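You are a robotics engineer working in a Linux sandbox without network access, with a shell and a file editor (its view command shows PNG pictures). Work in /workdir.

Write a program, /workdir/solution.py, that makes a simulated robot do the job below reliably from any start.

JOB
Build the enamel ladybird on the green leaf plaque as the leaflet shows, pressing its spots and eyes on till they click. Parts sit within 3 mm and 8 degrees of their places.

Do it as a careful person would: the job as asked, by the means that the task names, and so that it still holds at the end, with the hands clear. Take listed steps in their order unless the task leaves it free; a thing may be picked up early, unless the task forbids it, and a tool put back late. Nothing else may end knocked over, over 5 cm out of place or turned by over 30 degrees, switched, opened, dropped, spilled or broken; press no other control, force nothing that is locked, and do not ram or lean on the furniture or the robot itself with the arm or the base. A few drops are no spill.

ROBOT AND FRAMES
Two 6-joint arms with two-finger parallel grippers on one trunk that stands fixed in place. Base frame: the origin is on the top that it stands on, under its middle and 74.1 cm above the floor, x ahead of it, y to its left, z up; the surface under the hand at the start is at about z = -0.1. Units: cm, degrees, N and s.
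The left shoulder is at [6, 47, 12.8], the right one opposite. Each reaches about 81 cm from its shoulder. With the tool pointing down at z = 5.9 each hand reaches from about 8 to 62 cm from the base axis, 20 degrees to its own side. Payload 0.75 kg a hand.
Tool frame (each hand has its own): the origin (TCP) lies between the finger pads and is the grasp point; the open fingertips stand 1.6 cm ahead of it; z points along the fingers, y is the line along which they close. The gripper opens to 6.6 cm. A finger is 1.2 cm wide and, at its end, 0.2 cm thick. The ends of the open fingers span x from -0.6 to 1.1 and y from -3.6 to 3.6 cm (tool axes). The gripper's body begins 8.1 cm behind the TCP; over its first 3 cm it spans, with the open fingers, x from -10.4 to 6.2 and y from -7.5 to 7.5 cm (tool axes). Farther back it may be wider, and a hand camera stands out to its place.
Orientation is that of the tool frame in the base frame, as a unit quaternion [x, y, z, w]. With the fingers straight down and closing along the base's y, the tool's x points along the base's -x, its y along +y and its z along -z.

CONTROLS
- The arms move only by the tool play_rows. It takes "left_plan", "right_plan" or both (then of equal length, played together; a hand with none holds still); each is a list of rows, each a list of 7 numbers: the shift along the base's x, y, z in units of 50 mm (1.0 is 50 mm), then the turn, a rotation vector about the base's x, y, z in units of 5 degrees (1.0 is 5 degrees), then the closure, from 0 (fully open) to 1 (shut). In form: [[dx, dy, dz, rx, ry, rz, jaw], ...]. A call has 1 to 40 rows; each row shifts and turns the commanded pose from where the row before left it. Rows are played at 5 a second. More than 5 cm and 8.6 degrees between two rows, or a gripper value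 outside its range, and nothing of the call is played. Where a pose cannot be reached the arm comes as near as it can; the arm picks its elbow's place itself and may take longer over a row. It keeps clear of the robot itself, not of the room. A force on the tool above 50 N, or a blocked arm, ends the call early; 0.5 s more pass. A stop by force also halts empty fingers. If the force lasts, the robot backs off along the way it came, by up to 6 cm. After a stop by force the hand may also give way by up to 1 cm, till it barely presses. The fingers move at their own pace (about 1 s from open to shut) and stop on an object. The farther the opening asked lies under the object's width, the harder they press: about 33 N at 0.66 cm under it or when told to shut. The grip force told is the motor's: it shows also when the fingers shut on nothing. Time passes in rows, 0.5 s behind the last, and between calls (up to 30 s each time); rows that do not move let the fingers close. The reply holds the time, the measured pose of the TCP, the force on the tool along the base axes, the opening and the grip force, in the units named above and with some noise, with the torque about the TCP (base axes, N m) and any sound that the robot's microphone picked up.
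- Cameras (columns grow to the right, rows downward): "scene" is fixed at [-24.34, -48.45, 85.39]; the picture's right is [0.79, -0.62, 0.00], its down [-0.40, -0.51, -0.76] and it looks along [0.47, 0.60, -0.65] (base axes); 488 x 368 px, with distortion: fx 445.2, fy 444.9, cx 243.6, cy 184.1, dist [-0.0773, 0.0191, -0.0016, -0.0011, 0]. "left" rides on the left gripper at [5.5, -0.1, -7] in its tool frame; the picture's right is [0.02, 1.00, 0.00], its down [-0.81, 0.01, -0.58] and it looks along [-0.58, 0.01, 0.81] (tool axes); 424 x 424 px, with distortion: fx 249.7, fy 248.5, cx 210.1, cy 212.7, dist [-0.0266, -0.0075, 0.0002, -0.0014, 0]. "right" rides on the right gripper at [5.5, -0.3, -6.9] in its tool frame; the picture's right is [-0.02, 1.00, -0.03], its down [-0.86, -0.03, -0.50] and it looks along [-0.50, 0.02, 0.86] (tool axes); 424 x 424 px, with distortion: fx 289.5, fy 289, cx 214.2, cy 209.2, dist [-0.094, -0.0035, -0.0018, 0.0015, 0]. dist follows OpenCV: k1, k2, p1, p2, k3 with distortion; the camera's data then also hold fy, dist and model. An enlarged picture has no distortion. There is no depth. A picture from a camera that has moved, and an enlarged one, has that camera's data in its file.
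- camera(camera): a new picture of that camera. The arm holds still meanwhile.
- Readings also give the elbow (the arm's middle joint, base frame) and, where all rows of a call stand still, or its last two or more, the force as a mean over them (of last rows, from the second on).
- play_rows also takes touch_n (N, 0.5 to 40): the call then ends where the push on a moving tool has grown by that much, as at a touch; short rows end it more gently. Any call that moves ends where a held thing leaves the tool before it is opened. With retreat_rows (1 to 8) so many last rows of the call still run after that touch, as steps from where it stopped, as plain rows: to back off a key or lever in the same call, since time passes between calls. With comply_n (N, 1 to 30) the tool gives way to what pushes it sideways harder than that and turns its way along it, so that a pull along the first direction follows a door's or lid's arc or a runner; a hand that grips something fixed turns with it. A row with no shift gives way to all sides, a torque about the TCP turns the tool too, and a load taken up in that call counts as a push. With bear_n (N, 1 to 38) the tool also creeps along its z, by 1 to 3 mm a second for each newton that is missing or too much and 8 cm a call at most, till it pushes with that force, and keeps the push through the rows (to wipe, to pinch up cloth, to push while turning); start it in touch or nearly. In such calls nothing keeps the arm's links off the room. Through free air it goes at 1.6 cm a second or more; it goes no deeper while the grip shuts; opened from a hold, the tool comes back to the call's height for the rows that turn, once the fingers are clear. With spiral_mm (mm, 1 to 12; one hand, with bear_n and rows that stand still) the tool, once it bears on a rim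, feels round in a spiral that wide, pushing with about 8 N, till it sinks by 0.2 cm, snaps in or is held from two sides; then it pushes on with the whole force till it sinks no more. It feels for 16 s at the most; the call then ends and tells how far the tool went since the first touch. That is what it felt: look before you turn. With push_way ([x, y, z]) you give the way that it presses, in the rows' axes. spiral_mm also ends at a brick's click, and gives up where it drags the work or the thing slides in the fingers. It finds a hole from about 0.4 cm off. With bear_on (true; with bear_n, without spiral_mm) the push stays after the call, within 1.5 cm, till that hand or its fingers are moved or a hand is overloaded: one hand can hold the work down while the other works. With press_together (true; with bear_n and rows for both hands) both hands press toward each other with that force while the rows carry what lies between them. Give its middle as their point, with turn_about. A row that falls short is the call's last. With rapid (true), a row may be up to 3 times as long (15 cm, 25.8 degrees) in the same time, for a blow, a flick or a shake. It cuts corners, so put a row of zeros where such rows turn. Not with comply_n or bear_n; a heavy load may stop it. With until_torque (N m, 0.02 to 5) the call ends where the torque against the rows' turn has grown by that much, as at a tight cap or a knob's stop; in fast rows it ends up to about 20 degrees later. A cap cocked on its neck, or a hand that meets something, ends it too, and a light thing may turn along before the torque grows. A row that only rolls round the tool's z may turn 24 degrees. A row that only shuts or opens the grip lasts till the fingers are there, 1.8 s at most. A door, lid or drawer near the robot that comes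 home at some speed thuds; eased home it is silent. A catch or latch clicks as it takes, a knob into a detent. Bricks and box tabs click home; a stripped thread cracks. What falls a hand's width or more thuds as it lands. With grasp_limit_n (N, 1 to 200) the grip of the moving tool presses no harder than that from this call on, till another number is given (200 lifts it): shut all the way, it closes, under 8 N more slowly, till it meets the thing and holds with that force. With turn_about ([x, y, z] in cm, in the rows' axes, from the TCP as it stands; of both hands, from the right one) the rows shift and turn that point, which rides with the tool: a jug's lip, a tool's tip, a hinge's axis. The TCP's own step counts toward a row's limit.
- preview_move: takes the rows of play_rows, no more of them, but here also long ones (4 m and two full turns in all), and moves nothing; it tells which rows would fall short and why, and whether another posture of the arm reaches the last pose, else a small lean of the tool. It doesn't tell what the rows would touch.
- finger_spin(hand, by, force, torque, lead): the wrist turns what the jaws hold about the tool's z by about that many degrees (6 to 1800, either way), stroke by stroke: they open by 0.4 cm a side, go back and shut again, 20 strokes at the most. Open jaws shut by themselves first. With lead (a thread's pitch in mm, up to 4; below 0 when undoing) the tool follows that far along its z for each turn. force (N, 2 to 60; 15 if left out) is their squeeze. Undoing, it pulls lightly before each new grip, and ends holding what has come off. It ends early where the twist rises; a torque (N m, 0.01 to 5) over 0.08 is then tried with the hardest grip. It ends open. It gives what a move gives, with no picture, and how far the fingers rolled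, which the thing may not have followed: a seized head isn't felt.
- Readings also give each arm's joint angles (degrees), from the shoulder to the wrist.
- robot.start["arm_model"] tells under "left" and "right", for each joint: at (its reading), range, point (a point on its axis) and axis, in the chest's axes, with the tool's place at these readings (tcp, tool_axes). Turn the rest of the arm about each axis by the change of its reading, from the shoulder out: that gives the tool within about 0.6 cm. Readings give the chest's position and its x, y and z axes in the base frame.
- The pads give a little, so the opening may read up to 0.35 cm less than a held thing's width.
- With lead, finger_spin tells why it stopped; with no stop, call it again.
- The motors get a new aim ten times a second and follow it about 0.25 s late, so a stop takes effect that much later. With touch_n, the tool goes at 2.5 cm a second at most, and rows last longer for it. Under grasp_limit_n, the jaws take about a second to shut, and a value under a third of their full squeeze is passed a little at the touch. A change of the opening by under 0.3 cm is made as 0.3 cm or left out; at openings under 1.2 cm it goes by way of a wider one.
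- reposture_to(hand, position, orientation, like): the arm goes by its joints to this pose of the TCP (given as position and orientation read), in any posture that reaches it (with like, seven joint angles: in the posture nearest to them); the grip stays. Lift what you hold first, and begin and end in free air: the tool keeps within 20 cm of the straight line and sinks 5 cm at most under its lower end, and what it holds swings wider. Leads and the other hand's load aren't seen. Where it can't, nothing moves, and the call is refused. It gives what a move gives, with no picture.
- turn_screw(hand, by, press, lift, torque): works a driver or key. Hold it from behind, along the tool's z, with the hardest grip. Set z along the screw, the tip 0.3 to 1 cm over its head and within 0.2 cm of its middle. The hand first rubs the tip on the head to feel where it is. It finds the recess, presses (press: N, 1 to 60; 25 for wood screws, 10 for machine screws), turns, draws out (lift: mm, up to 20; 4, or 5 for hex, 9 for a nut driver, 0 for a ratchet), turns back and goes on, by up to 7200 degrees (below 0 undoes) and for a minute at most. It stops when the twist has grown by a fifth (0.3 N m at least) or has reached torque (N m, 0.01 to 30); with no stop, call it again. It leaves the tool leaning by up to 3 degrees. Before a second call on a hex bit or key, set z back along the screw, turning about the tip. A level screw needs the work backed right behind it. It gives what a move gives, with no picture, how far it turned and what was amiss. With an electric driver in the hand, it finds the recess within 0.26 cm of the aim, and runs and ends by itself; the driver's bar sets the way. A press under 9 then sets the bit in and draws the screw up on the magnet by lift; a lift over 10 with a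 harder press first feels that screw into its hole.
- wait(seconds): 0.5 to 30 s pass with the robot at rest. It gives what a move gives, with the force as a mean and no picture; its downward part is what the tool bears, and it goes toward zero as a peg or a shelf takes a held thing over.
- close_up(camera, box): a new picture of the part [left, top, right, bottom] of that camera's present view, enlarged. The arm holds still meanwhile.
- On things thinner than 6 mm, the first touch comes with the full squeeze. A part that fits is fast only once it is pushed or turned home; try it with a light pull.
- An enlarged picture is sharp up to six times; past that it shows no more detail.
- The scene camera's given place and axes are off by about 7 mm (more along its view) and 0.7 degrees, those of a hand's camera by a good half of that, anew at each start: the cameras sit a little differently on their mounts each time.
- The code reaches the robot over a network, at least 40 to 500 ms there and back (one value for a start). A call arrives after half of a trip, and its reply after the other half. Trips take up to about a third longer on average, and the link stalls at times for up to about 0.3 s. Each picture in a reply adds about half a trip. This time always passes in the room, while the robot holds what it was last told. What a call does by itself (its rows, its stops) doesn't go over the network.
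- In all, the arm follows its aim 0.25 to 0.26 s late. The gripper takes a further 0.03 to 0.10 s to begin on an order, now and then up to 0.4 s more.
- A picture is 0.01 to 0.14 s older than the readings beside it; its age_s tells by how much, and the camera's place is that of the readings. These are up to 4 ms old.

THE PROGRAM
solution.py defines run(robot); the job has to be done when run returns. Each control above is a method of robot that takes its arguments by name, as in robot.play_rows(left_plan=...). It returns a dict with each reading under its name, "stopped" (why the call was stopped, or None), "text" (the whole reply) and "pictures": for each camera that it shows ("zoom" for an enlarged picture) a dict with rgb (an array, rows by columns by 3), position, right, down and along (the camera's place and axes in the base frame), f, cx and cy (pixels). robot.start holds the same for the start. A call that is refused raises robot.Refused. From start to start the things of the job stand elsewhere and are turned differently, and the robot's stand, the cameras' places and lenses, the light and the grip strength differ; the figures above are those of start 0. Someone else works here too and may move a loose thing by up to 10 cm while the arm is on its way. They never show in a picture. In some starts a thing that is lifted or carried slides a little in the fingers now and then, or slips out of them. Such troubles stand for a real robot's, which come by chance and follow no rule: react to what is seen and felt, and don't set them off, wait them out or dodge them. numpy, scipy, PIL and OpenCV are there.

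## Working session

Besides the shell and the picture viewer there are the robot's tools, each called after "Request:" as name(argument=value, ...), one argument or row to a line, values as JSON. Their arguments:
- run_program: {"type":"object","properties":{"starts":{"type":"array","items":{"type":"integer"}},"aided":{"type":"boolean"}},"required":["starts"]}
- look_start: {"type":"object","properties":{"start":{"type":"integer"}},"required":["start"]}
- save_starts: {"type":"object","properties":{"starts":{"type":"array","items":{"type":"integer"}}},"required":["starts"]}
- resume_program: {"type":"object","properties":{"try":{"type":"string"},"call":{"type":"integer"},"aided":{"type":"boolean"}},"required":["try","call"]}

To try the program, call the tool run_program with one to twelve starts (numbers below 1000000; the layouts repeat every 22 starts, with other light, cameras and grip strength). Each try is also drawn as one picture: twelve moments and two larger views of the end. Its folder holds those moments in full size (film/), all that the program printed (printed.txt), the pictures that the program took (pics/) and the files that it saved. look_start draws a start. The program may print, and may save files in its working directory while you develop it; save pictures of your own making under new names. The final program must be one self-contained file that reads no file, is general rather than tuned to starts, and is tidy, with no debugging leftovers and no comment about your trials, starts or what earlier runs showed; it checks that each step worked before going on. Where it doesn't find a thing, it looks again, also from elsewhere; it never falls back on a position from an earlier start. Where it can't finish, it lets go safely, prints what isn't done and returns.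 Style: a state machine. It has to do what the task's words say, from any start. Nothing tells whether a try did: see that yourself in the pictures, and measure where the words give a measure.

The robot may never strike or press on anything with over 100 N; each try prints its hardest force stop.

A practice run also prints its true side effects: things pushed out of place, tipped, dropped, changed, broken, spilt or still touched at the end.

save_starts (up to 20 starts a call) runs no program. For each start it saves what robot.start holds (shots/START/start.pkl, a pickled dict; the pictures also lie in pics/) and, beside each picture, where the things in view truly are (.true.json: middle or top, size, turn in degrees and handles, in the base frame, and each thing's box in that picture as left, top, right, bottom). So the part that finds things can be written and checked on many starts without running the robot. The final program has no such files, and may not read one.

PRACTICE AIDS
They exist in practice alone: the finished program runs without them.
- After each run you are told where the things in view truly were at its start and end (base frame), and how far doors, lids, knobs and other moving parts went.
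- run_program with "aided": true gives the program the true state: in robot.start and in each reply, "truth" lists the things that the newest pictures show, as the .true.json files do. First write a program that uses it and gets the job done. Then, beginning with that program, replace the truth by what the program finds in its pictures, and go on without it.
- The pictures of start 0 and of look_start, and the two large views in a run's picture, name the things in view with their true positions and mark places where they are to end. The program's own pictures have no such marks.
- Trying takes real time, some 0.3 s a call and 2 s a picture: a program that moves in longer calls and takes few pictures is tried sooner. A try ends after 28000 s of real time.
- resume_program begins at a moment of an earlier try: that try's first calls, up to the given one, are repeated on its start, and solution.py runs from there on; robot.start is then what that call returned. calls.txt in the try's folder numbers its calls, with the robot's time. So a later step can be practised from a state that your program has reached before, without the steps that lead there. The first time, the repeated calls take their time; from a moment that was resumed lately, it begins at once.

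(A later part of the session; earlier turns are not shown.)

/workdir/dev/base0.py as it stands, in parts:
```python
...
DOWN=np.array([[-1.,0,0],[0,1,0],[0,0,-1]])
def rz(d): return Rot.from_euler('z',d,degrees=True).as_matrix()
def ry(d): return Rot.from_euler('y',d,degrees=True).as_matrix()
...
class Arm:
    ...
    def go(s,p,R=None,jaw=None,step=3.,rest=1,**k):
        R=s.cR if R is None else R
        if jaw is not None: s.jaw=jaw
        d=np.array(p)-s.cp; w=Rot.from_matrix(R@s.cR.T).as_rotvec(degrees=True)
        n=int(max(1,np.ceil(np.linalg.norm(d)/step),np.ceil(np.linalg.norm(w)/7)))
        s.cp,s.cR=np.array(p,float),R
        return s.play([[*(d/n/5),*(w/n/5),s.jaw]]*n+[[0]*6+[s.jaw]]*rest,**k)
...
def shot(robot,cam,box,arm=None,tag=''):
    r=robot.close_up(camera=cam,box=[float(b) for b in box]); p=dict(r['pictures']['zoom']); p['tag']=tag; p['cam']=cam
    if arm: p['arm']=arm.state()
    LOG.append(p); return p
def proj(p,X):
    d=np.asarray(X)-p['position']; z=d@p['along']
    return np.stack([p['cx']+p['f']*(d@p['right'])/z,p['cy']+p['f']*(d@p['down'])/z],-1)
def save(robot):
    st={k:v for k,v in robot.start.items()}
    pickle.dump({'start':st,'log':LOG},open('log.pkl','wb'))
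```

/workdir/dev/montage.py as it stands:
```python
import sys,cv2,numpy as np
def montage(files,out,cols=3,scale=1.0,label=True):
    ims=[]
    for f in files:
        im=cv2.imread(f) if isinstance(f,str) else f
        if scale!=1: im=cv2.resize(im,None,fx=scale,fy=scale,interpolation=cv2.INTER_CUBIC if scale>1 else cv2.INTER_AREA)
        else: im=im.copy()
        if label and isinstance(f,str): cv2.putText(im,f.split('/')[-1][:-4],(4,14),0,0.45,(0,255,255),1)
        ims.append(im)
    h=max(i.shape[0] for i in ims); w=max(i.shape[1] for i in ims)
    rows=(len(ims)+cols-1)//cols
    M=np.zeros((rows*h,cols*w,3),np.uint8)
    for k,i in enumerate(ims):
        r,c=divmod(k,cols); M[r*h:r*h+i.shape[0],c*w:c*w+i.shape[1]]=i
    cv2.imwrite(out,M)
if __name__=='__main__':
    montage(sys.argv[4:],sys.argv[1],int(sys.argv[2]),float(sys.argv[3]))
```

```bash
cd /workdir; head -58 runs/005_start6/printed.txt | cut -c1-170; ls runs/005_start6; python3 dev/montage.py view/m.png 4 1 runs/005_start6/pics/*_zoom.png
```

```text
/workdir/runs/005_start6 2
['Refused', 'start']
arr cmd [26.7 13.7 10.2] err [-0.27  0.78 -0.45] rot [ 1.03 -0.23 -0.34] q [ 58.2   9.9   0.  102.8  -0.7  68.   58.1] f [-4.4  7.9 -1.2] 6.8
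zero cmd [26.7 13.7 10.2] err [-0.27  0.77 -0.45] rot [ 1.03 -0.23 -0.34] q [ 58.2   9.9   0.  102.8  -0.7  68.   58.1] f [-3.8  8.2 -0.9] 7.8
zero cmd [26.7 13.7 10.2] err [-0.27  0.77 -0.45] rot [ 1.03 -0.23 -0.34] q [ 58.2   9.9   0.  102.8  -0.7  68.   58.1] f [-4.2  8.6 -0.8] 8.7
zero cmd [26.7 13.7 10.2] err [-0.27  0.77 -0.45] rot [ 1.03 -0.23 -0.34] q [ 58.2   9.9   0.  102.8  -0.7  68.   58.1] f [-4.1  8.6 -0.7] 9.7
wait cmd [26.7 13.7 10.2] err [-0.27  0.77 -0.45] rot [ 1.03 -0.23 -0.34] q [ 58.2   9.9   0.  102.8  -0.7  68.   58.1] f [-3.   9.  -0.7] 13.3
ax0 1 cmd [26.8 13.7 10.2] err [-0.26  0.62 -0.37] rot [ 0.92 -0.34 -0.34] q [ 58.2  10.1   0.  102.5  -0.7  68.1  58.1] f [-5.9  8.7 -1.2] 14.1
ax0 1 cmd [26.9 13.7 10.2] err [-0.33  0.57 -0.4 ] rot [ 0.92 -0.23 -0.34] q [ 58.2  10.2   0.  102.3  -0.7  68.1  58.1] f [-6.   6.5 -1.2] 14.9
ax0 1 cmd [27.  13.7 10.2] err [-0.4   0.52 -0.33] rot [ 0.92 -0.34 -0.34] q [ 58.2  10.2   0.  102.2  -0.7  68.2  58.1] f [-5.6  7.6 -1.9] 15.7
ax0 1 cmd [27.1 13.7 10.2] err [-0.47  0.45 -0.36] rot [ 0.92 -0.34 -0.34] q [ 58.2  10.4   0.  102.   -0.7  68.2  58.1] f [-5.9  7.1 -1.6] 16.4
ax0 1 cmd [27.2 13.7 10.2] err [-0.5   0.37 -0.3 ] rot [ 0.92 -0.34 -0.34] q [ 58.2  10.5   0.  101.7  -0.7  68.4  58.1] f [-5.3  7.9 -0.6] 17.2
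ax0 1 cmd [27.3 13.7 10.2] err [-0.48  0.32 -0.27] rot [ 0.92 -0.23 -0.23] q [ 58.1  10.7   0.  101.4  -0.7  68.5  58. ] f [-5.7  7.7 -1.1] 18.0
ax0 1 cmd [27.4 13.7 10.2] err [-0.43  0.4  -0.27] rot [ 0.92 -0.23 -0.23] q [ 57.8  10.7   0.  101.3  -0.7  68.6  57.8] f [-6.3  6.9 -1.7] 18.8
ax0 1 cmd [27.5 13.7 10.2] err [-0.46  0.43 -0.31] rot [ 0.92 -0.23 -0.23] q [ 57.7  10.8   0.  101.3  -0.7  68.6  57.7] f [-5.6  7.3 -1.1] 19.6
ax0 -1 cmd [27.4 13.7 10.2] err [-0.37  0.44 -0.31] rot [ 1.03 -0.23 -0.23] q [ 57.7  10.8   0.  101.3  -0.7  68.6  57.7] f [-5.2  7.4 -1.3] 20.3
ax0 -1 cmd [27.3 13.7 10.2] err [-0.26  0.43 -0.3 ] rot [ 1.03 -0.23 -0.23] q [ 57.7  10.8   0.  101.3  -0.7  68.6  57.7] f [-3.2  5.2 -1.3] 21.1
ax0 -1 cmd [27.2 13.7 10.2] err [-0.16  0.43 -0.3 ] rot [ 0.92 -0.23 -0.23] q [ 57.7  10.8   0.  101.3  -0.7  68.6  57.7] f [-3.7  5.9 -0.2] 21.9
ax0 -1 cmd [27.1 13.7 10.2] err [-0.06  0.42 -0.3 ] rot [ 0.92 -0.23 -0.23] q [ 57.7  10.8   0.  101.3  -0.7  68.6  57.7] f [-1.5  3.  -0.9] 22.7
ax0 -1 cmd [27.  13.7 10.2] err [ 0.04  0.42 -0.3 ] rot [ 0.92 -0.23 -0.11] q [ 57.7  10.8   0.  101.2  -0.7  68.6  57.8] f [ 0.7  2.1 -0.4] 23.5
ax0 -1 cmd [26.9 13.7 10.2] err [ 0.06  0.36 -0.29] rot [ 0.92 -0.23 -0.11] q [ 57.9  10.8   0.  101.2  -0.7  68.6  58. ] f [ 1.2  0.2 -0.1] 24.3
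ax0 -1 cmd [26.8 13.7 10.2] err [ 0.18  0.32 -0.29] rot [ 0.8  -0.34 -0.11] q [ 57.9  10.8   0.  101.2  -0.7  68.5  58. ] f [ 2.3 -2.9  1.4] 25.1
ax0 -1 cmd [26.7 13.7 10.2] err [ 0.18  0.25 -0.31] rot [ 0.8  -0.34 -0.11] q [ 58.1  10.8   0.  101.2  -0.7  68.5  58.2] f [ 3.2 -3.1  1.5] 25.8
ax1 1 cmd [26.7 13.8 10.2] err [ 0.1   0.21 -0.39] rot [ 0.92 -0.23 -0.11] q [ 58.1  10.8   0.  101.4  -0.7  68.4  58.2] f [ 5.6 -7.9  0.2] 26.6
ax1 1 cmd [26.7 13.9 10.2] err [ 0.1   0.11 -0.39] rot [ 0.92 -0.23 -0.11] q [ 58.1  10.8   0.  101.4  -0.7  68.4  58.2] f [ 5.5 -8.   0.7] 27.4
ax1 1 cmd [26.7 14.  10.2] err [ 0.05  0.09 -0.51] rot [ 1.15 -0.11 -0.11] q [ 58.1  10.8   0.  101.7  -0.7  68.3  58.2] f [ 5.2 -7.9 -0.1] 28.2
ax1 1 cmd [26.7 14.1 10.2] err [ 0.03  0.03 -0.54] rot [ 1.15 -0.11 -0.11] q [ 58.1  10.8   0.  101.8  -0.7  68.3  58.2] f [ 5.9 -8.8 -0.8] 29.0
ax1 1 cmd [26.7 14.2 10.2] err [-0.01  0.05 -0.55] rot [ 1.15 -0.11 -0.11] q [ 58.1  10.6   0.  102.1  -0.7  68.2  58.1] f [  4.3 -10.4   0.1] 29.8
ax1 1 cmd [26.7 14.3 10.2] err [-0.12  0.06 -0.54] rot [ 1.15 -0.11 -0.23] q [ 58.1  10.4   0.  102.4  -0.7  68.2  58.1] f [ 5.3 -9.8  0. ] 30.5
ax1 1 cmd [26.7 14.4 10.2] err [-0.12  0.   -0.45] rot [ 1.15 -0.11 -0.23] q [ 58.1  10.3   0.  102.4  -0.7  68.2  58.1] f [  4.2 -10.   -1.1] 31.3
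ax1 1 cmd [26.7 14.5 10.2] err [-0.1   0.06 -0.53] rot [ 1.15 -0.11 -0.23] q [ 57.9  10.1   0.  102.8  -0.7  68.1  57.9] f [ 4.4 -9.8 -0.3] 32.2
ax1 -1 cmd [26.7 14.4 10.2] err [-0.11  0.17 -0.54] rot [ 1.15 -0.11 -0.23] q [ 57.9  10.1   0.  102.8  -0.7  68.1  57.9] f [ 3.1 -5.9 -2.1] 33.0
ax1 -1 cmd [26.7 14.3 10.2] err [-0.11  0.27 -0.54] rot [ 1.15 -0.11 -0.23] q [ 57.9  10.1   0.  102.8  -0.7  68.1  57.9] f [-0.2 -1.2 -1.9] 33.8
ax1 -1 cmd [26.7 14.2 10.2] err [-0.11  0.37 -0.54] rot [ 1.15 -0.11 -0.23] q [ 57.9  10.1   0.  102.8  -0.7  68.1  57.9] f [ 0.9 -0.1 -0.8] 34.6
ax1 -1 cmd [26.7 14.1 10.2] err [-0.12  0.48 -0.54] rot [ 1.15 -0.11 -0.23] q [ 57.9  10.1   0.  102.8  -0.7  68.1  57.9] f [-1.7  3.6 -3.3] 35.4
ax1 -1 cmd [26.7 14.  10.2] err [-0.05  0.52 -0.44] rot [ 1.15 -0.11 -0.23] q [ 57.9  10.1   0.  102.7  -0.7  68.2  57.9] f [-3.2  6.6 -3.2] 36.1
ax1 -1 cmd [26.7 13.9 10.2] err [-0.05  0.62 -0.44] rot [ 1.15 -0.11 -0.11] q [ 57.9  10.1   0.  102.7  -0.7  68.2  58. ] f [-2.7  6.3 -1.6] 36.9
ax1 -1 cmd [26.7 13.8 10.2] err [-0.06  0.56 -0.29] rot [ 0.92 -0.23 -0.11] q [ 58.   10.1   0.  102.3  -0.7  68.3  58.1] f [-4.4  9.4 -1. ] 37.7
ax1 -1 cmd [26.7 13.7 10.2] err [-0.04  0.61 -0.26] rot [ 0.92 -0.23 -0.11] q [ 58.   10.1   0.  102.2  -0.7  68.4  58.1] f [-4.2  7.9 -1.9] 38.5
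ax2 1 cmd [26.7 13.7 10.3] err [-0.08  0.47 -0.29] rot [ 0.92 -0.34 -0.11] q [ 58.2  10.2   0.  101.9  -0.7  68.5  58.2] f [-2.8  8.  -1.1] 39.3
ax2 1 cmd [26.7 13.7 10.4] err [-0.06  0.46 -0.25] rot [ 0.92 -0.23 -0.11] q [ 58.2  10.2   0.  101.6  -0.7  68.9  58.3] f [-3.4  8.9 -1.6] 40.0
ax2 1 cmd [26.7 13.7 10.5] err [-0.05  0.47 -0.3 ] rot [ 1.03 -0.23 -0.11] q [ 58.2  10.2   0.  101.5  -0.7  69.1  58.3] f [-4.5  7.9 -1.8] 40.8
ax2 1 cmd [26.7 13.7 10.6] err [-0.04  0.45 -0.32] rot [ 1.03 -0.23 -0.11] q [ 58.2  10.2   0.  101.3  -0.7  69.2  58.3] f [-3.8  7.7 -2.4] 41.6
ax2 1 cmd [26.7 13.7 10.7] err [-0.08  0.46 -0.42] rot [ 1.03 -0.11 -0.11] q [ 58.2  10.2   0.  101.3  -0.7  69.3  58.3] f [-2.1  5.9 -3.5] 42.4
ax2 1 cmd [26.7 13.7 10.8] err [-0.07  0.42 -0.44] rot [ 1.03 -0.11 -0.11] q [ 58.2  10.2   0.  101.1  -0.7  69.5  58.3] f [-3.9  6.9 -2.2] 43.2
ax2 1 cmd [26.7 13.7 10.9] err [-0.08  0.45 -0.54] rot [ 1.15 -0.11 -0.11] q [ 58.2  10.2   0.  101.1  -0.7  69.6  58.3] f [-2.   4.2 -2.3] 44.0
ax2 1 cmd [26.7 13.7 11. ] err [-0.08  0.44 -0.54] rot [ 1.15  0.   -0.11] q [ 58.2  10.2   0.  101.   -0.7  69.8  58.3] f [-3.   6.1 -2.6] 44.8
ax2 -1 cmd [26.7 13.7 10.9] err [-0.08  0.44 -0.44] rot [ 1.15  0.   -0.11] q [ 58.2  10.2   0.  101.   -0.7  69.8  58.3] f [-3.   4.6 -1.5] 45.5
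ax2 -1 cmd [26.7 13.7 10.8] err [-0.04  0.4  -0.37] rot [ 1.03 -0.11 -0.11] q [ 58.2  10.2   0.  101.   -0.7  69.6  58.3] f [-1.3  4.  -0.4] 46.3
ax2 -1 cmd [26.7 13.7 10.7] err [-0.03  0.37 -0.27] rot [ 1.03 -0.23 -0.11] q [ 58.2  10.2   0.  101.   -0.7  69.5  58.3] f [-1.6  3.3 -0.6] 47.1
ax2 -1 cmd [26.7 13.7 10.6] err [ 0.    0.33 -0.17] rot [ 0.92 -0.34 -0.11] q [ 58.2  10.2   0.  101.   -0.7  69.4  58.3] f [-1.2  1.9  1. ] 47.9
ax2 -1 cmd [26.7 13.7 10.5] err [ 0.06  0.27 -0.07] rot [ 0.69 -0.34 -0.11] q [ 58.2  10.2   0.  101.   -0.7  69.2  58.3] f [ 0.5 -0.9  1.8] 48.6
ax2 -1 cmd [26.7 13.7 10.4] err [0.08 0.23 0.03] rot [ 0.57 -0.34 -0.11] q [ 58.2  10.2   0.  101.   -0.7  69.1  58.3] f [0.1 0.6 1.8] 49.4
ax2 -1 cmd [26.7 13.7 10.3] err [0.1  0.14 0.11] rot [ 0.34 -0.57 -0.11] q [ 58.2  10.2   0.  101.1  -0.7  68.7  58.3] f [ 1.2 -1.6  4.3] 50.2
ax2 -1 cmd [26.7 13.7 10.2] err [0.1  0.14 0.18] rot [ 0.34 -0.57 -0.11] q [ 58.2  10.2   0.  101.1  -0.7  68.6  58.3] f [ 0.7 -1.4  4.2] 51.1
yaw 0 tilt 0 cmd [22.6  13.7  16.28] err [-0.1   0.53 -0.83] rot [ 1.95  0.11 -0.23] q [63.7  4.1  0.  99.1 -0.7 78.4 63.5] f [ 0.8  1.7 -6.3] 52.9
yaw 0 tilt 25 cmd [29.44 13.7  19.61] err [-0.05  0.26 -0.27] rot [ 1.28 -0.29 -0.05] q [ 46.5  20.6   0.   71.9  17.5 105.2  48.7] f [-8.1  9.2 -4.4] 55.0
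yaw 45 tilt 0 cmd [23.8  10.8  16.28] err [ 0.22  0.05 -0.64] rot [ 2.17  0.15 -0.08] q [ 63.9  11.    0.   89.6  -0.8  81.3 108.9] f [  4.7 -10.4   1.1] 57.9
calls.txt
film
film.png
log.pkl
pics
printed.txt
solution.py
```

View /workdir/view/m.png

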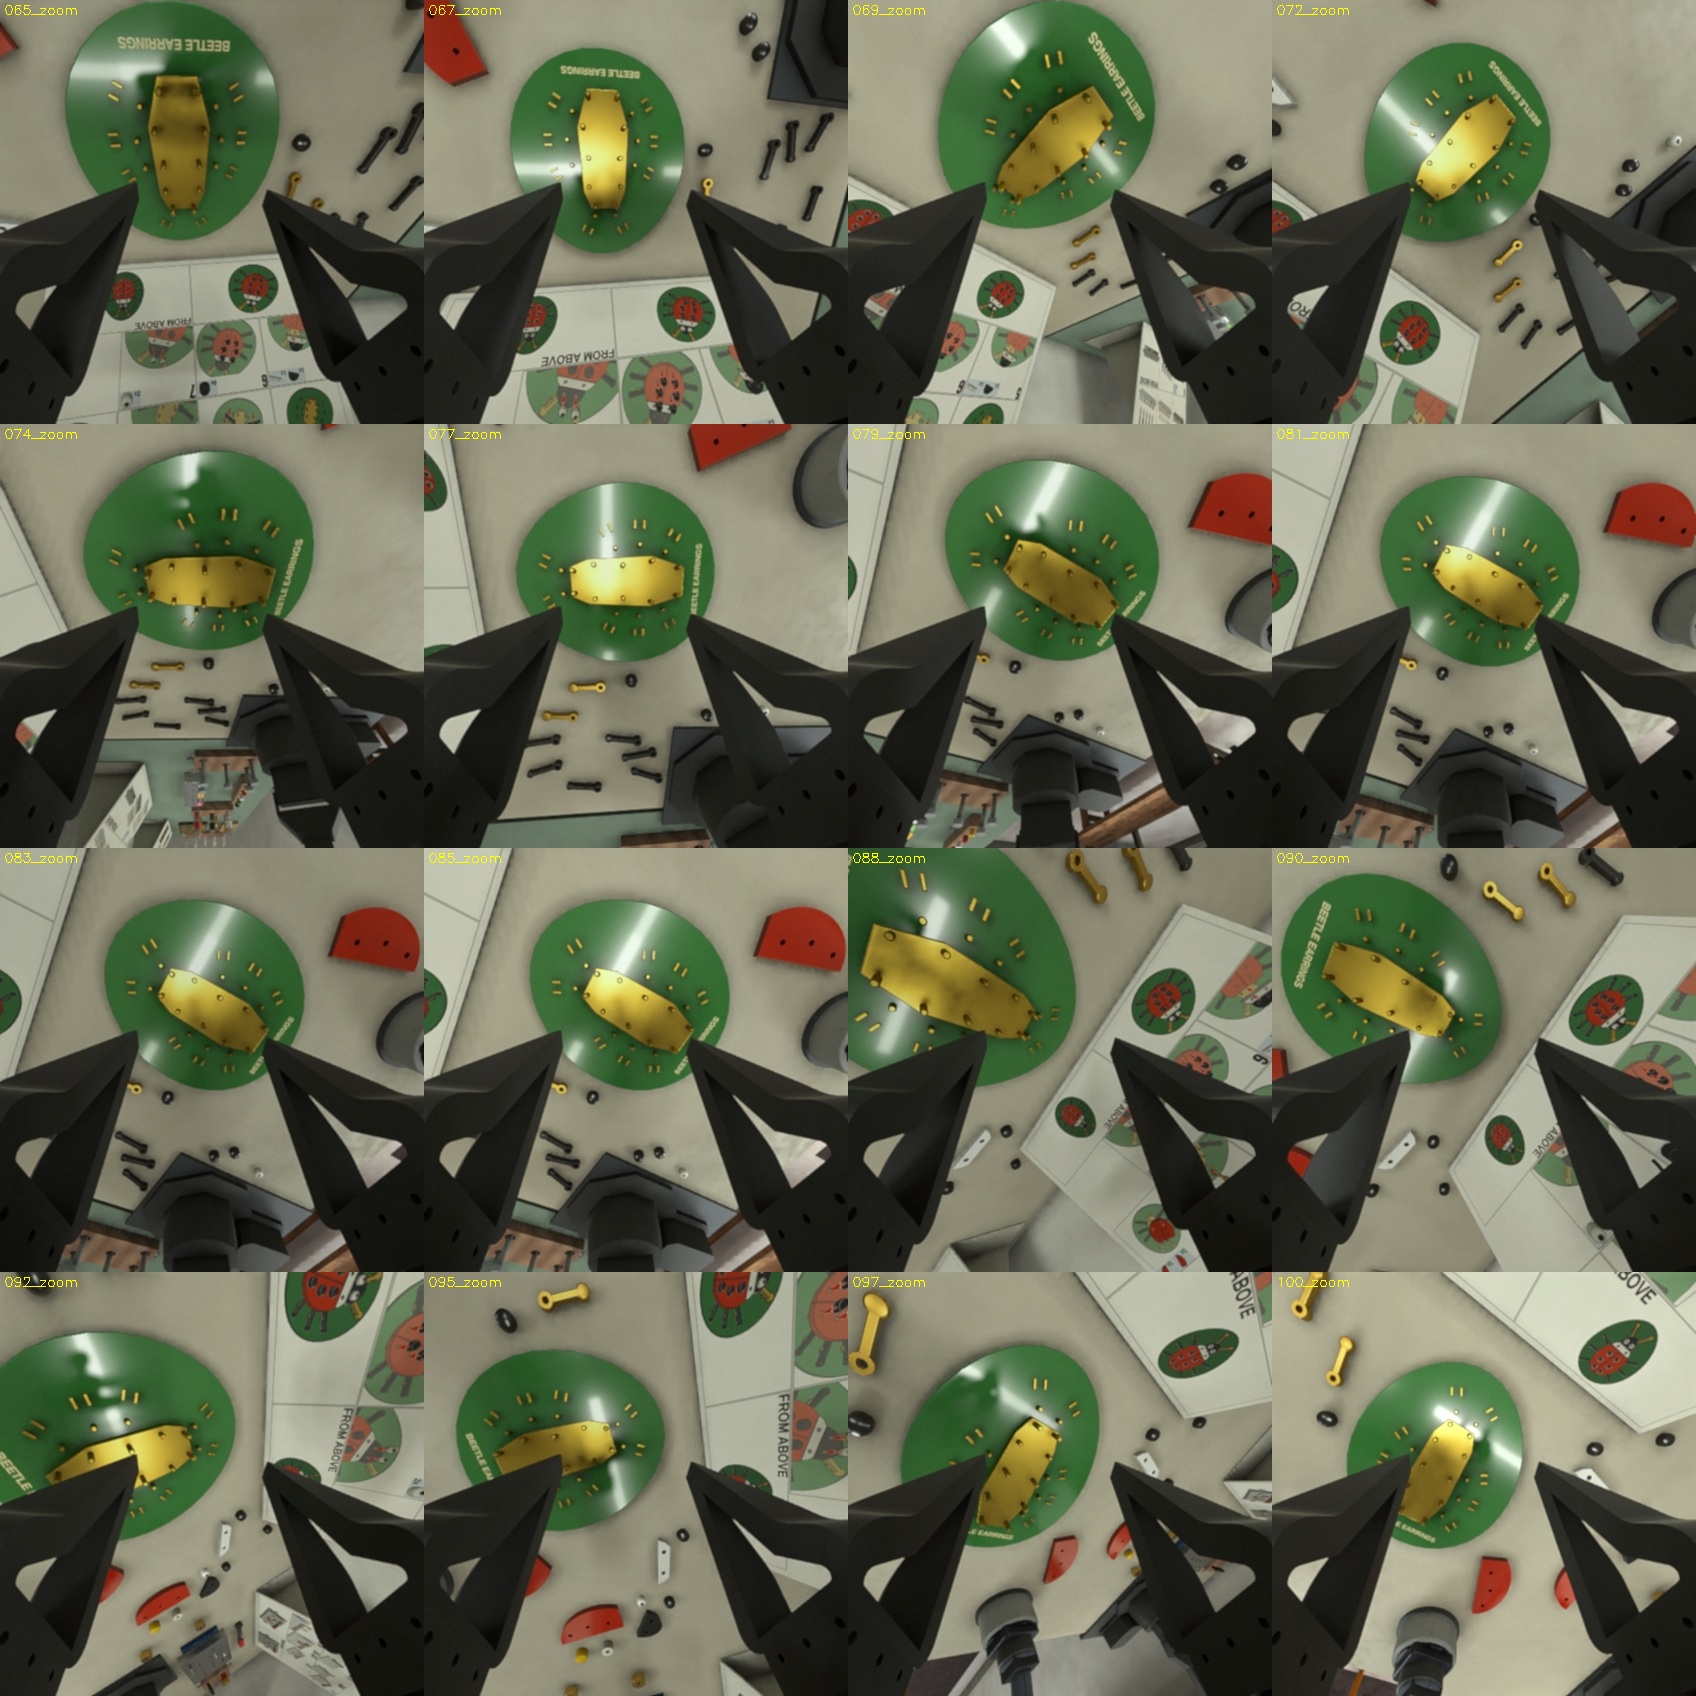

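```bash
cd /workdir; cat dev/base0.py > solution.py; cat >> solution.py <<'EOF'
def run(robot):
    np.set_printoptions(precision=2,suppress=True,linewidth=160)
    L=Arm(robot,'left'); R=Arm(robot,'right')
    T=robot.start['truth']
    get=lambda n,i=0: np.array([t for t in T if t['name']==n][i]['centre'])
    c=get('leaf plaque')
    R.go([28,-35,22])
    def view(A,c,yaw,tilt,dist,tag,size,tiles=1):
        Rt=rz(yaw)@ry(tilt)@DOWN
        cam_dir=Rt@np.array([-0.25,0,0.968])
        p=c-cam_dir*dist-Rt@np.array([5.5,0,-7])
        A.go(p,Rt,rest=3); print(tag,p,A.p-p,A.q)
        f=shot(robot,A.side,[0,0,424,424],A,tag+'_full')
        u=proj(f,c); h=f['f']*size/dist/2
        for i in range(tiles):
            for j in range(tiles):
                a=u-h+np.array([i,j])*2*h/tiles
                a=np.clip(a,0,424-2*h/tiles)
                shot(robot,A.side,[*a,*(a+2*h/tiles)],A,tag+f'_{i}{j}')
    view(L,c,0,15,22,'top',24,3)
    view(L,c,0,-35,25,'s0',20,2)
    view(L,c,-90,-35,25,'s1',20,2)
    view(L,c,-90,-55,30,'s2',20,3)
    view(L,c,-45,-20,22,'s3',20,2)
    view(L,c,60,-20,22,'s4',20,2)
    L.go([28,25,18],DOWN)
    f=get('ladybird feeler')
    view(L,f,0,15,14,'ftop',8)
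    view(L,f,-70,-35,18,'fside',8)
    f=get('ladybird leg',5)
    L.go([28,35,12],DOWN)
    view(L,f,0,15,14,'ltop',8)
    view(L,f,-70,-35,18,'lside',8)
    L.go([28,35,22],DOWN)
    for n in ('left wing case','right wing case','ladybird collar','ladybird head','ladybird spot'):
        f=get(n,1 if 'spot' in n else 0)
        sz={'l':13,'r':13}[n[0]] if 'wing' in n else 10 if 'collar' in n else 8 if 'head' in n else 5
        view(R,f,45,5,17,n+'top',sz)
        view(R,f,45,-35,19,n+'side',sz)
    save(robot)
EOF
```

```text
(no output)
```

Request:
run_program(
  starts=[6],
  aided=true,
)

```text
start 6: the program ran to its end; ended at 77 s after 92 calls; force stops 0; side effects: none; picture: runs/006_start6/film.png
truly, at the start (base frame, cm): leaf plaque middle [26.7, 13.7, 1.2], turned -87.0 degrees; ladybird leg middle [20.6, 45.7, -0.1], turned -21.0 degrees; ladybird leg middle [22.2, 41.4, -0.1], turned 12.0 degrees; ladybird leg middle [25.0, 38.3, -0.1], turned -7.0 degrees; ladybird leg middle [31.3, 47.8, -0.1], turned -6.0 degrees; ladybird leg middle [37.7, 43.9, -0.1], turned 20.0 degrees; ladybird leg middle [37.9, 38.5, -0.1], turned 10.0 degrees; ladybird feeler middle [30.8, 28.9, -0.1], turned 4.0 degrees; ladybird feeler middle [34.8, 33.8, -0.1], turned -2.0 degrees; right wing case middle [13.9, -4.0, -0.1], turned -65.0 degrees; left wing case middle [22.1, -15.1, -0.1], turned -87.0 degrees; ladybird collar middle [36.5, -6.4, -0.1], turned -99.0 degrees; ladybird head middle [32.5, -19.3, -0.1], turned -120.0 degrees; ladybird spot middle [46.8, -10.2, 0.1], turned 108.0 degrees; ladybird spot middle [36.4, -15.2, 0.1], turned 105.0 degrees; ladybird spot middle [8.9, 31.3, 0.1], turned 65.0 degrees
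truly, at the end (base frame, cm): leaf plaque middle [26.7, 13.7, 1.2], turned -87.0 degrees; ladybird leg middle [20.6, 45.7, -0.1], turned -21.0 degrees; ladybird leg middle [22.2, 41.4, -0.1], turned 12.0 degrees; ladybird leg middle [25.0, 38.3, -0.1], turned -7.0 degrees; ladybird leg middle [31.3, 47.8, -0.1], turned -6.0 degrees; ladybird leg middle [37.7, 43.9, -0.1], turned 20.0 degrees; ladybird leg middle [37.9, 38.5, -0.1], turned 10.0 degrees; ladybird feeler middle [30.8, 28.9, -0.1], turned 4.0 degrees; ladybird feeler middle [34.8, 33.8, -0.1], turned -2.0 degrees; right wing case middle [13.9, -4.0, -0.1], turned -65.0 degrees; left wing case middle [22.1, -15.1, -0.1], turned -87.0 degrees; ladybird collar middle [36.5, -6.4, -0.1], turned -99.0 degrees; ladybird head middle [32.5, -19.3, -0.1], turned -120.0 degrees; ladybird spot middle [46.8, -10.2, 0.1], turned 108.0 degrees; ladybird spot middle [36.4, -15.2, 0.1], turned 105.0 degrees; ladybird spot middle [8.9, 31.3, 0.1], turned 65.0 degrees
top [30.4  13.7  15.01] [-0.25  0.61 -0.45] [48.6 17.5  0.  83.6 10.2 89.6 47.5]
s0 [16.22 13.7  14.86] [ 0.14  0.25 -0.01] [ 92.2  -0.5   0.  113.6 -37.4  73.2 105.3]
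s1 [26.7  24.18 14.86] [-0.52  0.39 -0.11] [ 28.  -19.3   0.  132.9  38.6  55.7 -81.3]
s2 [26.7 32.9 12.2] [-0.02  0.16  0.47] [  -7.   -15.     0.   145.2   58.5   73.4 -127.7]
s3 [23.24 17.16 14.63] [-0.24  0.64 -0.38] [ 63.6 -12.8   0.  122.9  -8.2  51.5  22.5]
s4 [24.26  9.47 14.63] [-0.39  0.31 -0.36] [ 71.9  21.7   0.   79.2 -15.7  94.4 131.6]
ftop [34.43 28.9   5.71] [-0.5   0.34 -0.24] [ 28.6  12.5   0.  109.8   6.9  71.4  25.6]
fside [29.04 33.75  9.01] [ 0.07  0.03 -0.04] [  6.7 -20.1   0.  146.5  46.1  46.6 -93.8]
ltop [41.53 38.5   5.71] [ 0.   -0.26  1.11] [ 12.4  16.5   0.  100.4   2.8  75.9  11. ]
lside [36.14 43.35  9.01] [ 0.11 -0.05 -0.21] [ -15.3   -4.5    0.   131.7   42.7   58.6 -110. ]
left wing casetop [ 23.56 -13.64   9.21] [-0.06 -0.62  0.62] [ 60.5  10.3   0.  102.4   2.7  72.5  15.1]
left wing caseside [ 17.91 -19.29   9.66] [ 0.17 -0.31  0.84] [ 77.4 -22.1   0.  144.1 -33.5  32.   56.6]
right wing casetop [15.36 -2.54  9.21] [-0.37 -0.35  0.47] [77.  24.   0.  82.   3.5 78.4 31.1]
right wing caseside [ 9.71 -8.19  9.66] [ 0.08 -0.15  0.4 ] [ 97.7  -0.5   0.  123.6 -41.9  42.1  80. ]
ladybird collartop [37.96 -4.94  9.21] [-0.41 -0.27  0.27] [52.2 41.5  0.  52.3  1.9 91.8  7.2]
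ladybird collarside [ 32.31 -10.59   9.66] [ 0.01 -0.21  0.03] [ 56.5   4.6   0.  117.6 -13.3  24.9  21.6]
ladybird headtop [ 33.96 -17.84   9.21] [-0.67 -0.34  0.51] [45.9 15.1  0.  95.6  1.3 74.8  0.5]
ladybird headside [ 28.31 -23.49   9.66] [-0.15 -0.16  0.81] [ 45.9 -19.4   0.  142.    2.3  23.1  -1.5]
ladybird spottop [ 37.86 -13.74   9.41] [-0.65 -0.37  0.41] [45.9 25.5  0.  79.2  1.4 81.   0.3]
ladybird spotside [ 32.21 -19.39   9.86] [-0.32 -0.44  0.54] [ 45.9  -9.    0.  132.2   2.1  22.6  -1.1]
```

```bash
cd /workdir; cat > dev/show.py <<'EOF'
import sys,pickle,re,cv2
sys.path.insert(0,'dev')
from montage import montage
d=pickle.load(open(sys.argv[1]+'/log.pkl','rb'))
ims=[]
for i,p in enumerate(d['log']):
    if 'rgb' in p and re.search(sys.argv[2],p['tag']):
        im=p['rgb'][:,:,::-1].copy(); cv2.putText(im,f"{i} {p['tag']}",(4,14),0,0.45,(0,255,255),1); ims.append(im)
montage(ims,'view/m.png',int(sys.argv[3]),float(sys.argv[4]) if len(sys.argv)>4 else 1)
EOF
python3 dev/show.py runs/006_start6 '^(s2_[012]1|s2_[012]0|s1_[01][01]|top_11|top_12)' 4; cp view/m.png view/m1.png; python3 dev/show.py runs/006_start6 '.(top|side)_00' 5 0.9
```

```text
(no output)
```

View /workdir/view/m1.png

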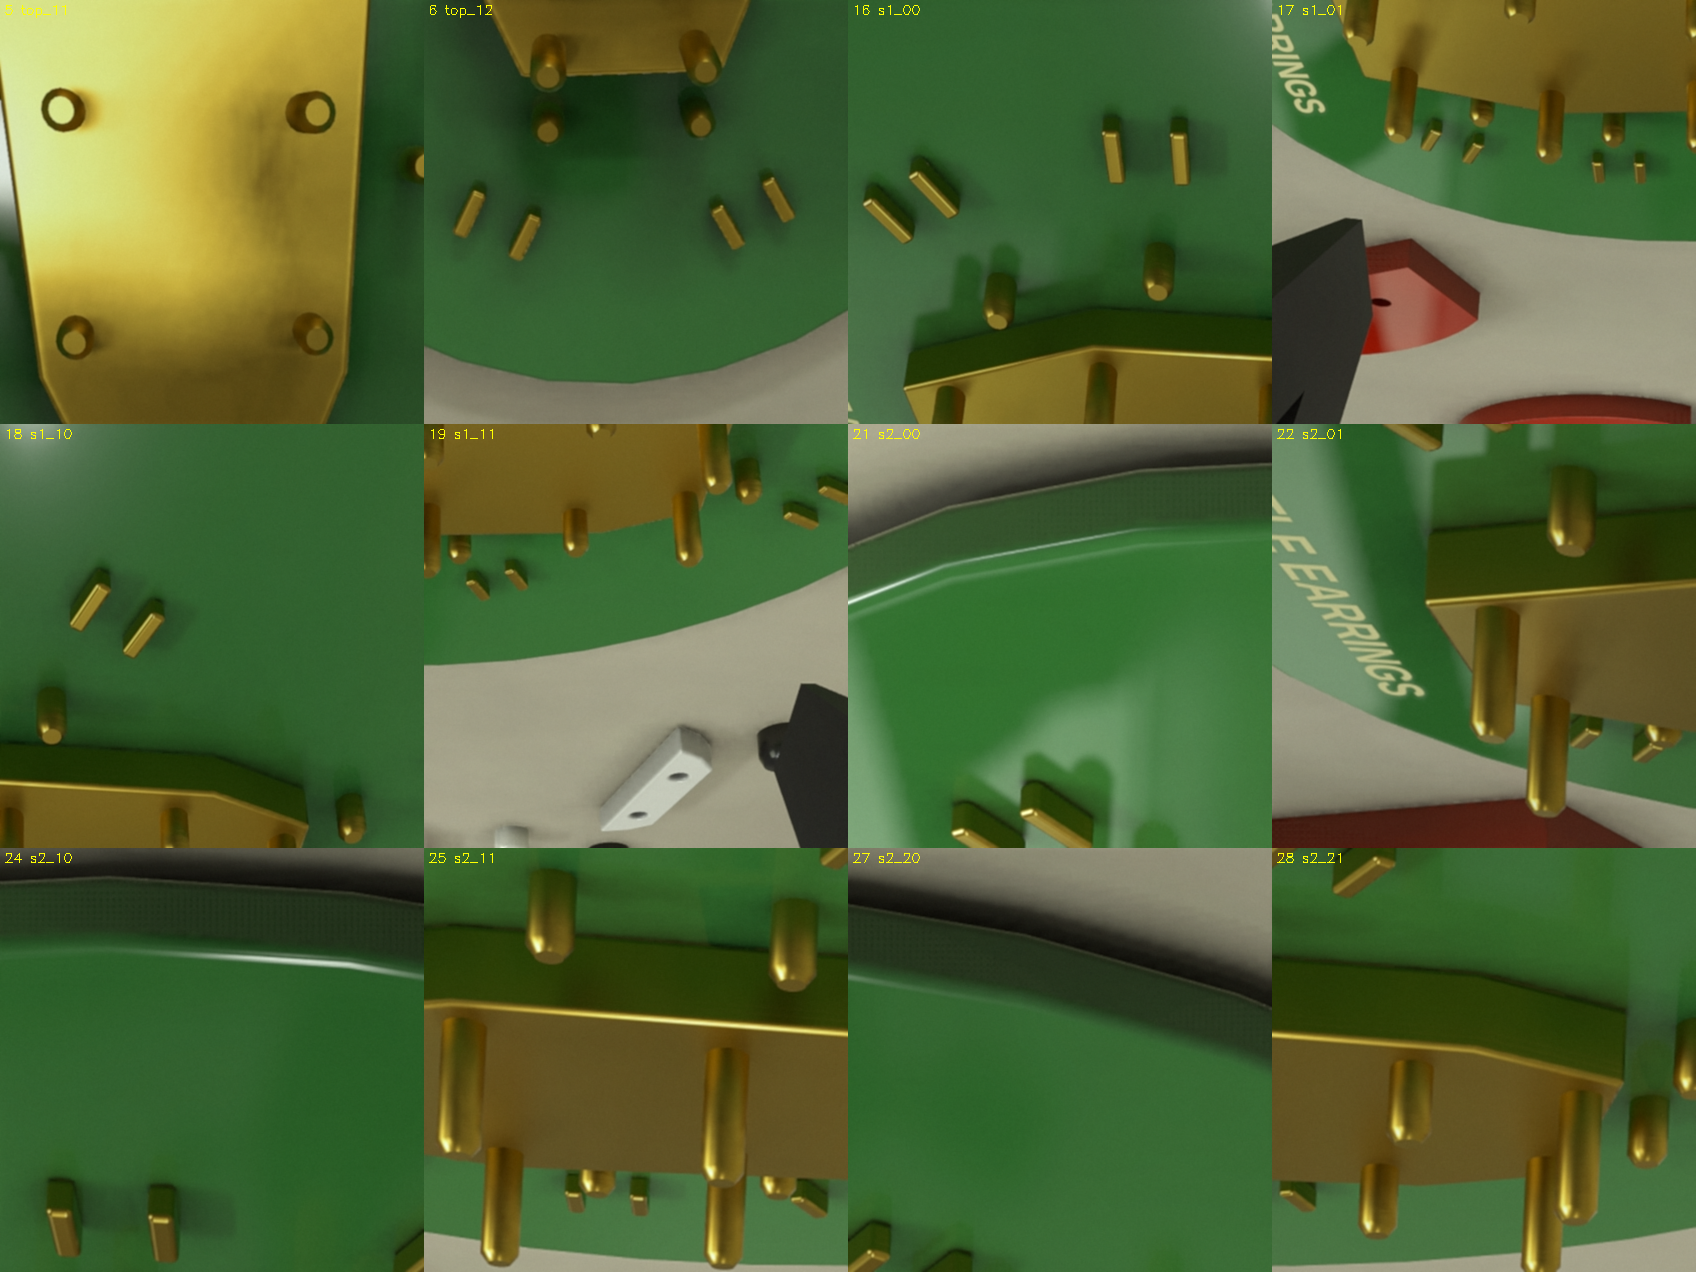

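View /workdir/view/m.png

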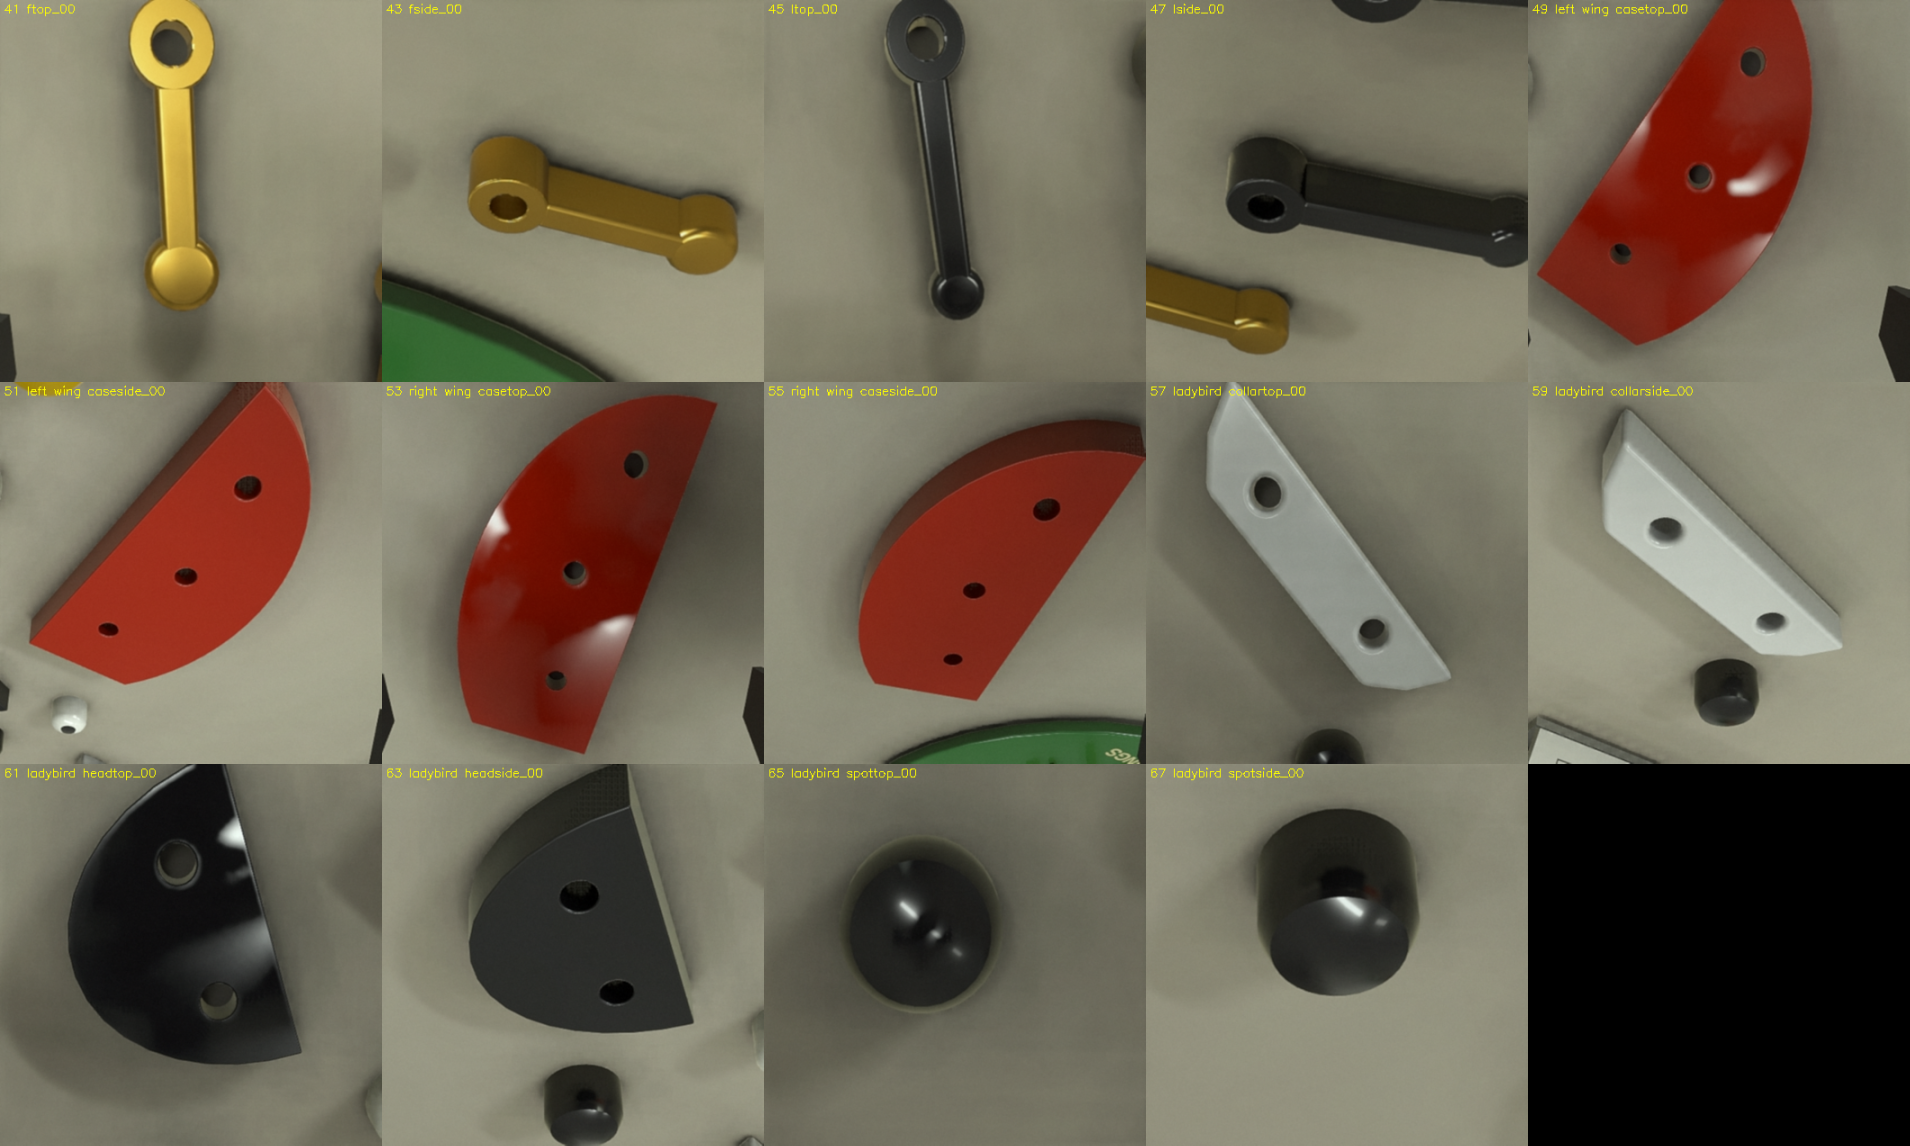

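```bash
cd /workdir
cat > dev/rect0.py <<'EOF'
import json,cv2,numpy as np
def proj(p,X):
    d=np.asarray(X)-np.array(p['position']); z=d@np.array(p['along'])
    return np.stack([p['cx']+p['f']*(d@np.array(p['right']))/z,p['cy']+p['f']*(d@np.array(p['down']))/z],-1)
p=json.load(open('runs/004_start14/pics/006_zoom.json')); im=cv2.imread('runs/004_start14/pics/006_zoom.png')
s=26.3/22; a=np.radians(-4); c=np.array([33.9,13.6,-0.2])
k=40
u,v=np.meshgrid(np.arange(-11*k,11*k),np.arange(-13*k,13*k))
X=-v/k; Y=-u/k
W=np.stack([c[0]+s*(X*np.cos(a)-Y*np.sin(a)),c[1]+s*(X*np.sin(a)+Y*np.cos(a)),c[2]+s*0.6+0*X],-1)
m=proj(p,W).astype(np.float32)
o=cv2.remap(im,m[...,0],m[...,1],cv2.INTER_CUBIC)
for i in range(-12,13):
    cv2.line(o,(0,13*k-i*k),(22*k,13*k-i*k),(255,255,255) if i%5==0 else (120,120,120),1); cv2.putText(o,str(i),(2,13*k-i*k-2),0,0.4,(0,255,255))
for i in range(-10,11):
    cv2.line(o,(11*k-i*k,0),(11*k-i*k,26*k),(255,255,255) if i%5==0 else (120,120,120),1); cv2.putText(o,str(i),(11*k-i*k+2,12),0,0.4,(0,255,255))
cv2.imwrite('view/m.png',o)
EOF
python3 dev/rect0.py; python3 -c "import torch" ; python3 -c "import matplotlib; print('mpl')"; python3 -c "import mujoco"; python3 --version; which gcc
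```

```text
Python 3.13.15Traceback (most recent call last):
  File "<string>", line 1, in <module>
    import torch
ModuleNotFoundError: No module named 'torch'
Traceback (most recent call last):
  File "<string>", line 1, in <module>
    import matplotlib; print('mpl')
    ^^^^^^^^^^^^^^^^^
ModuleNotFoundError: No module named 'matplotlib'
which: no gcc in (/usr/local/sbin:/usr/local/bin:/usr/sbin:/usr/bin:/sbin:/bin)
```

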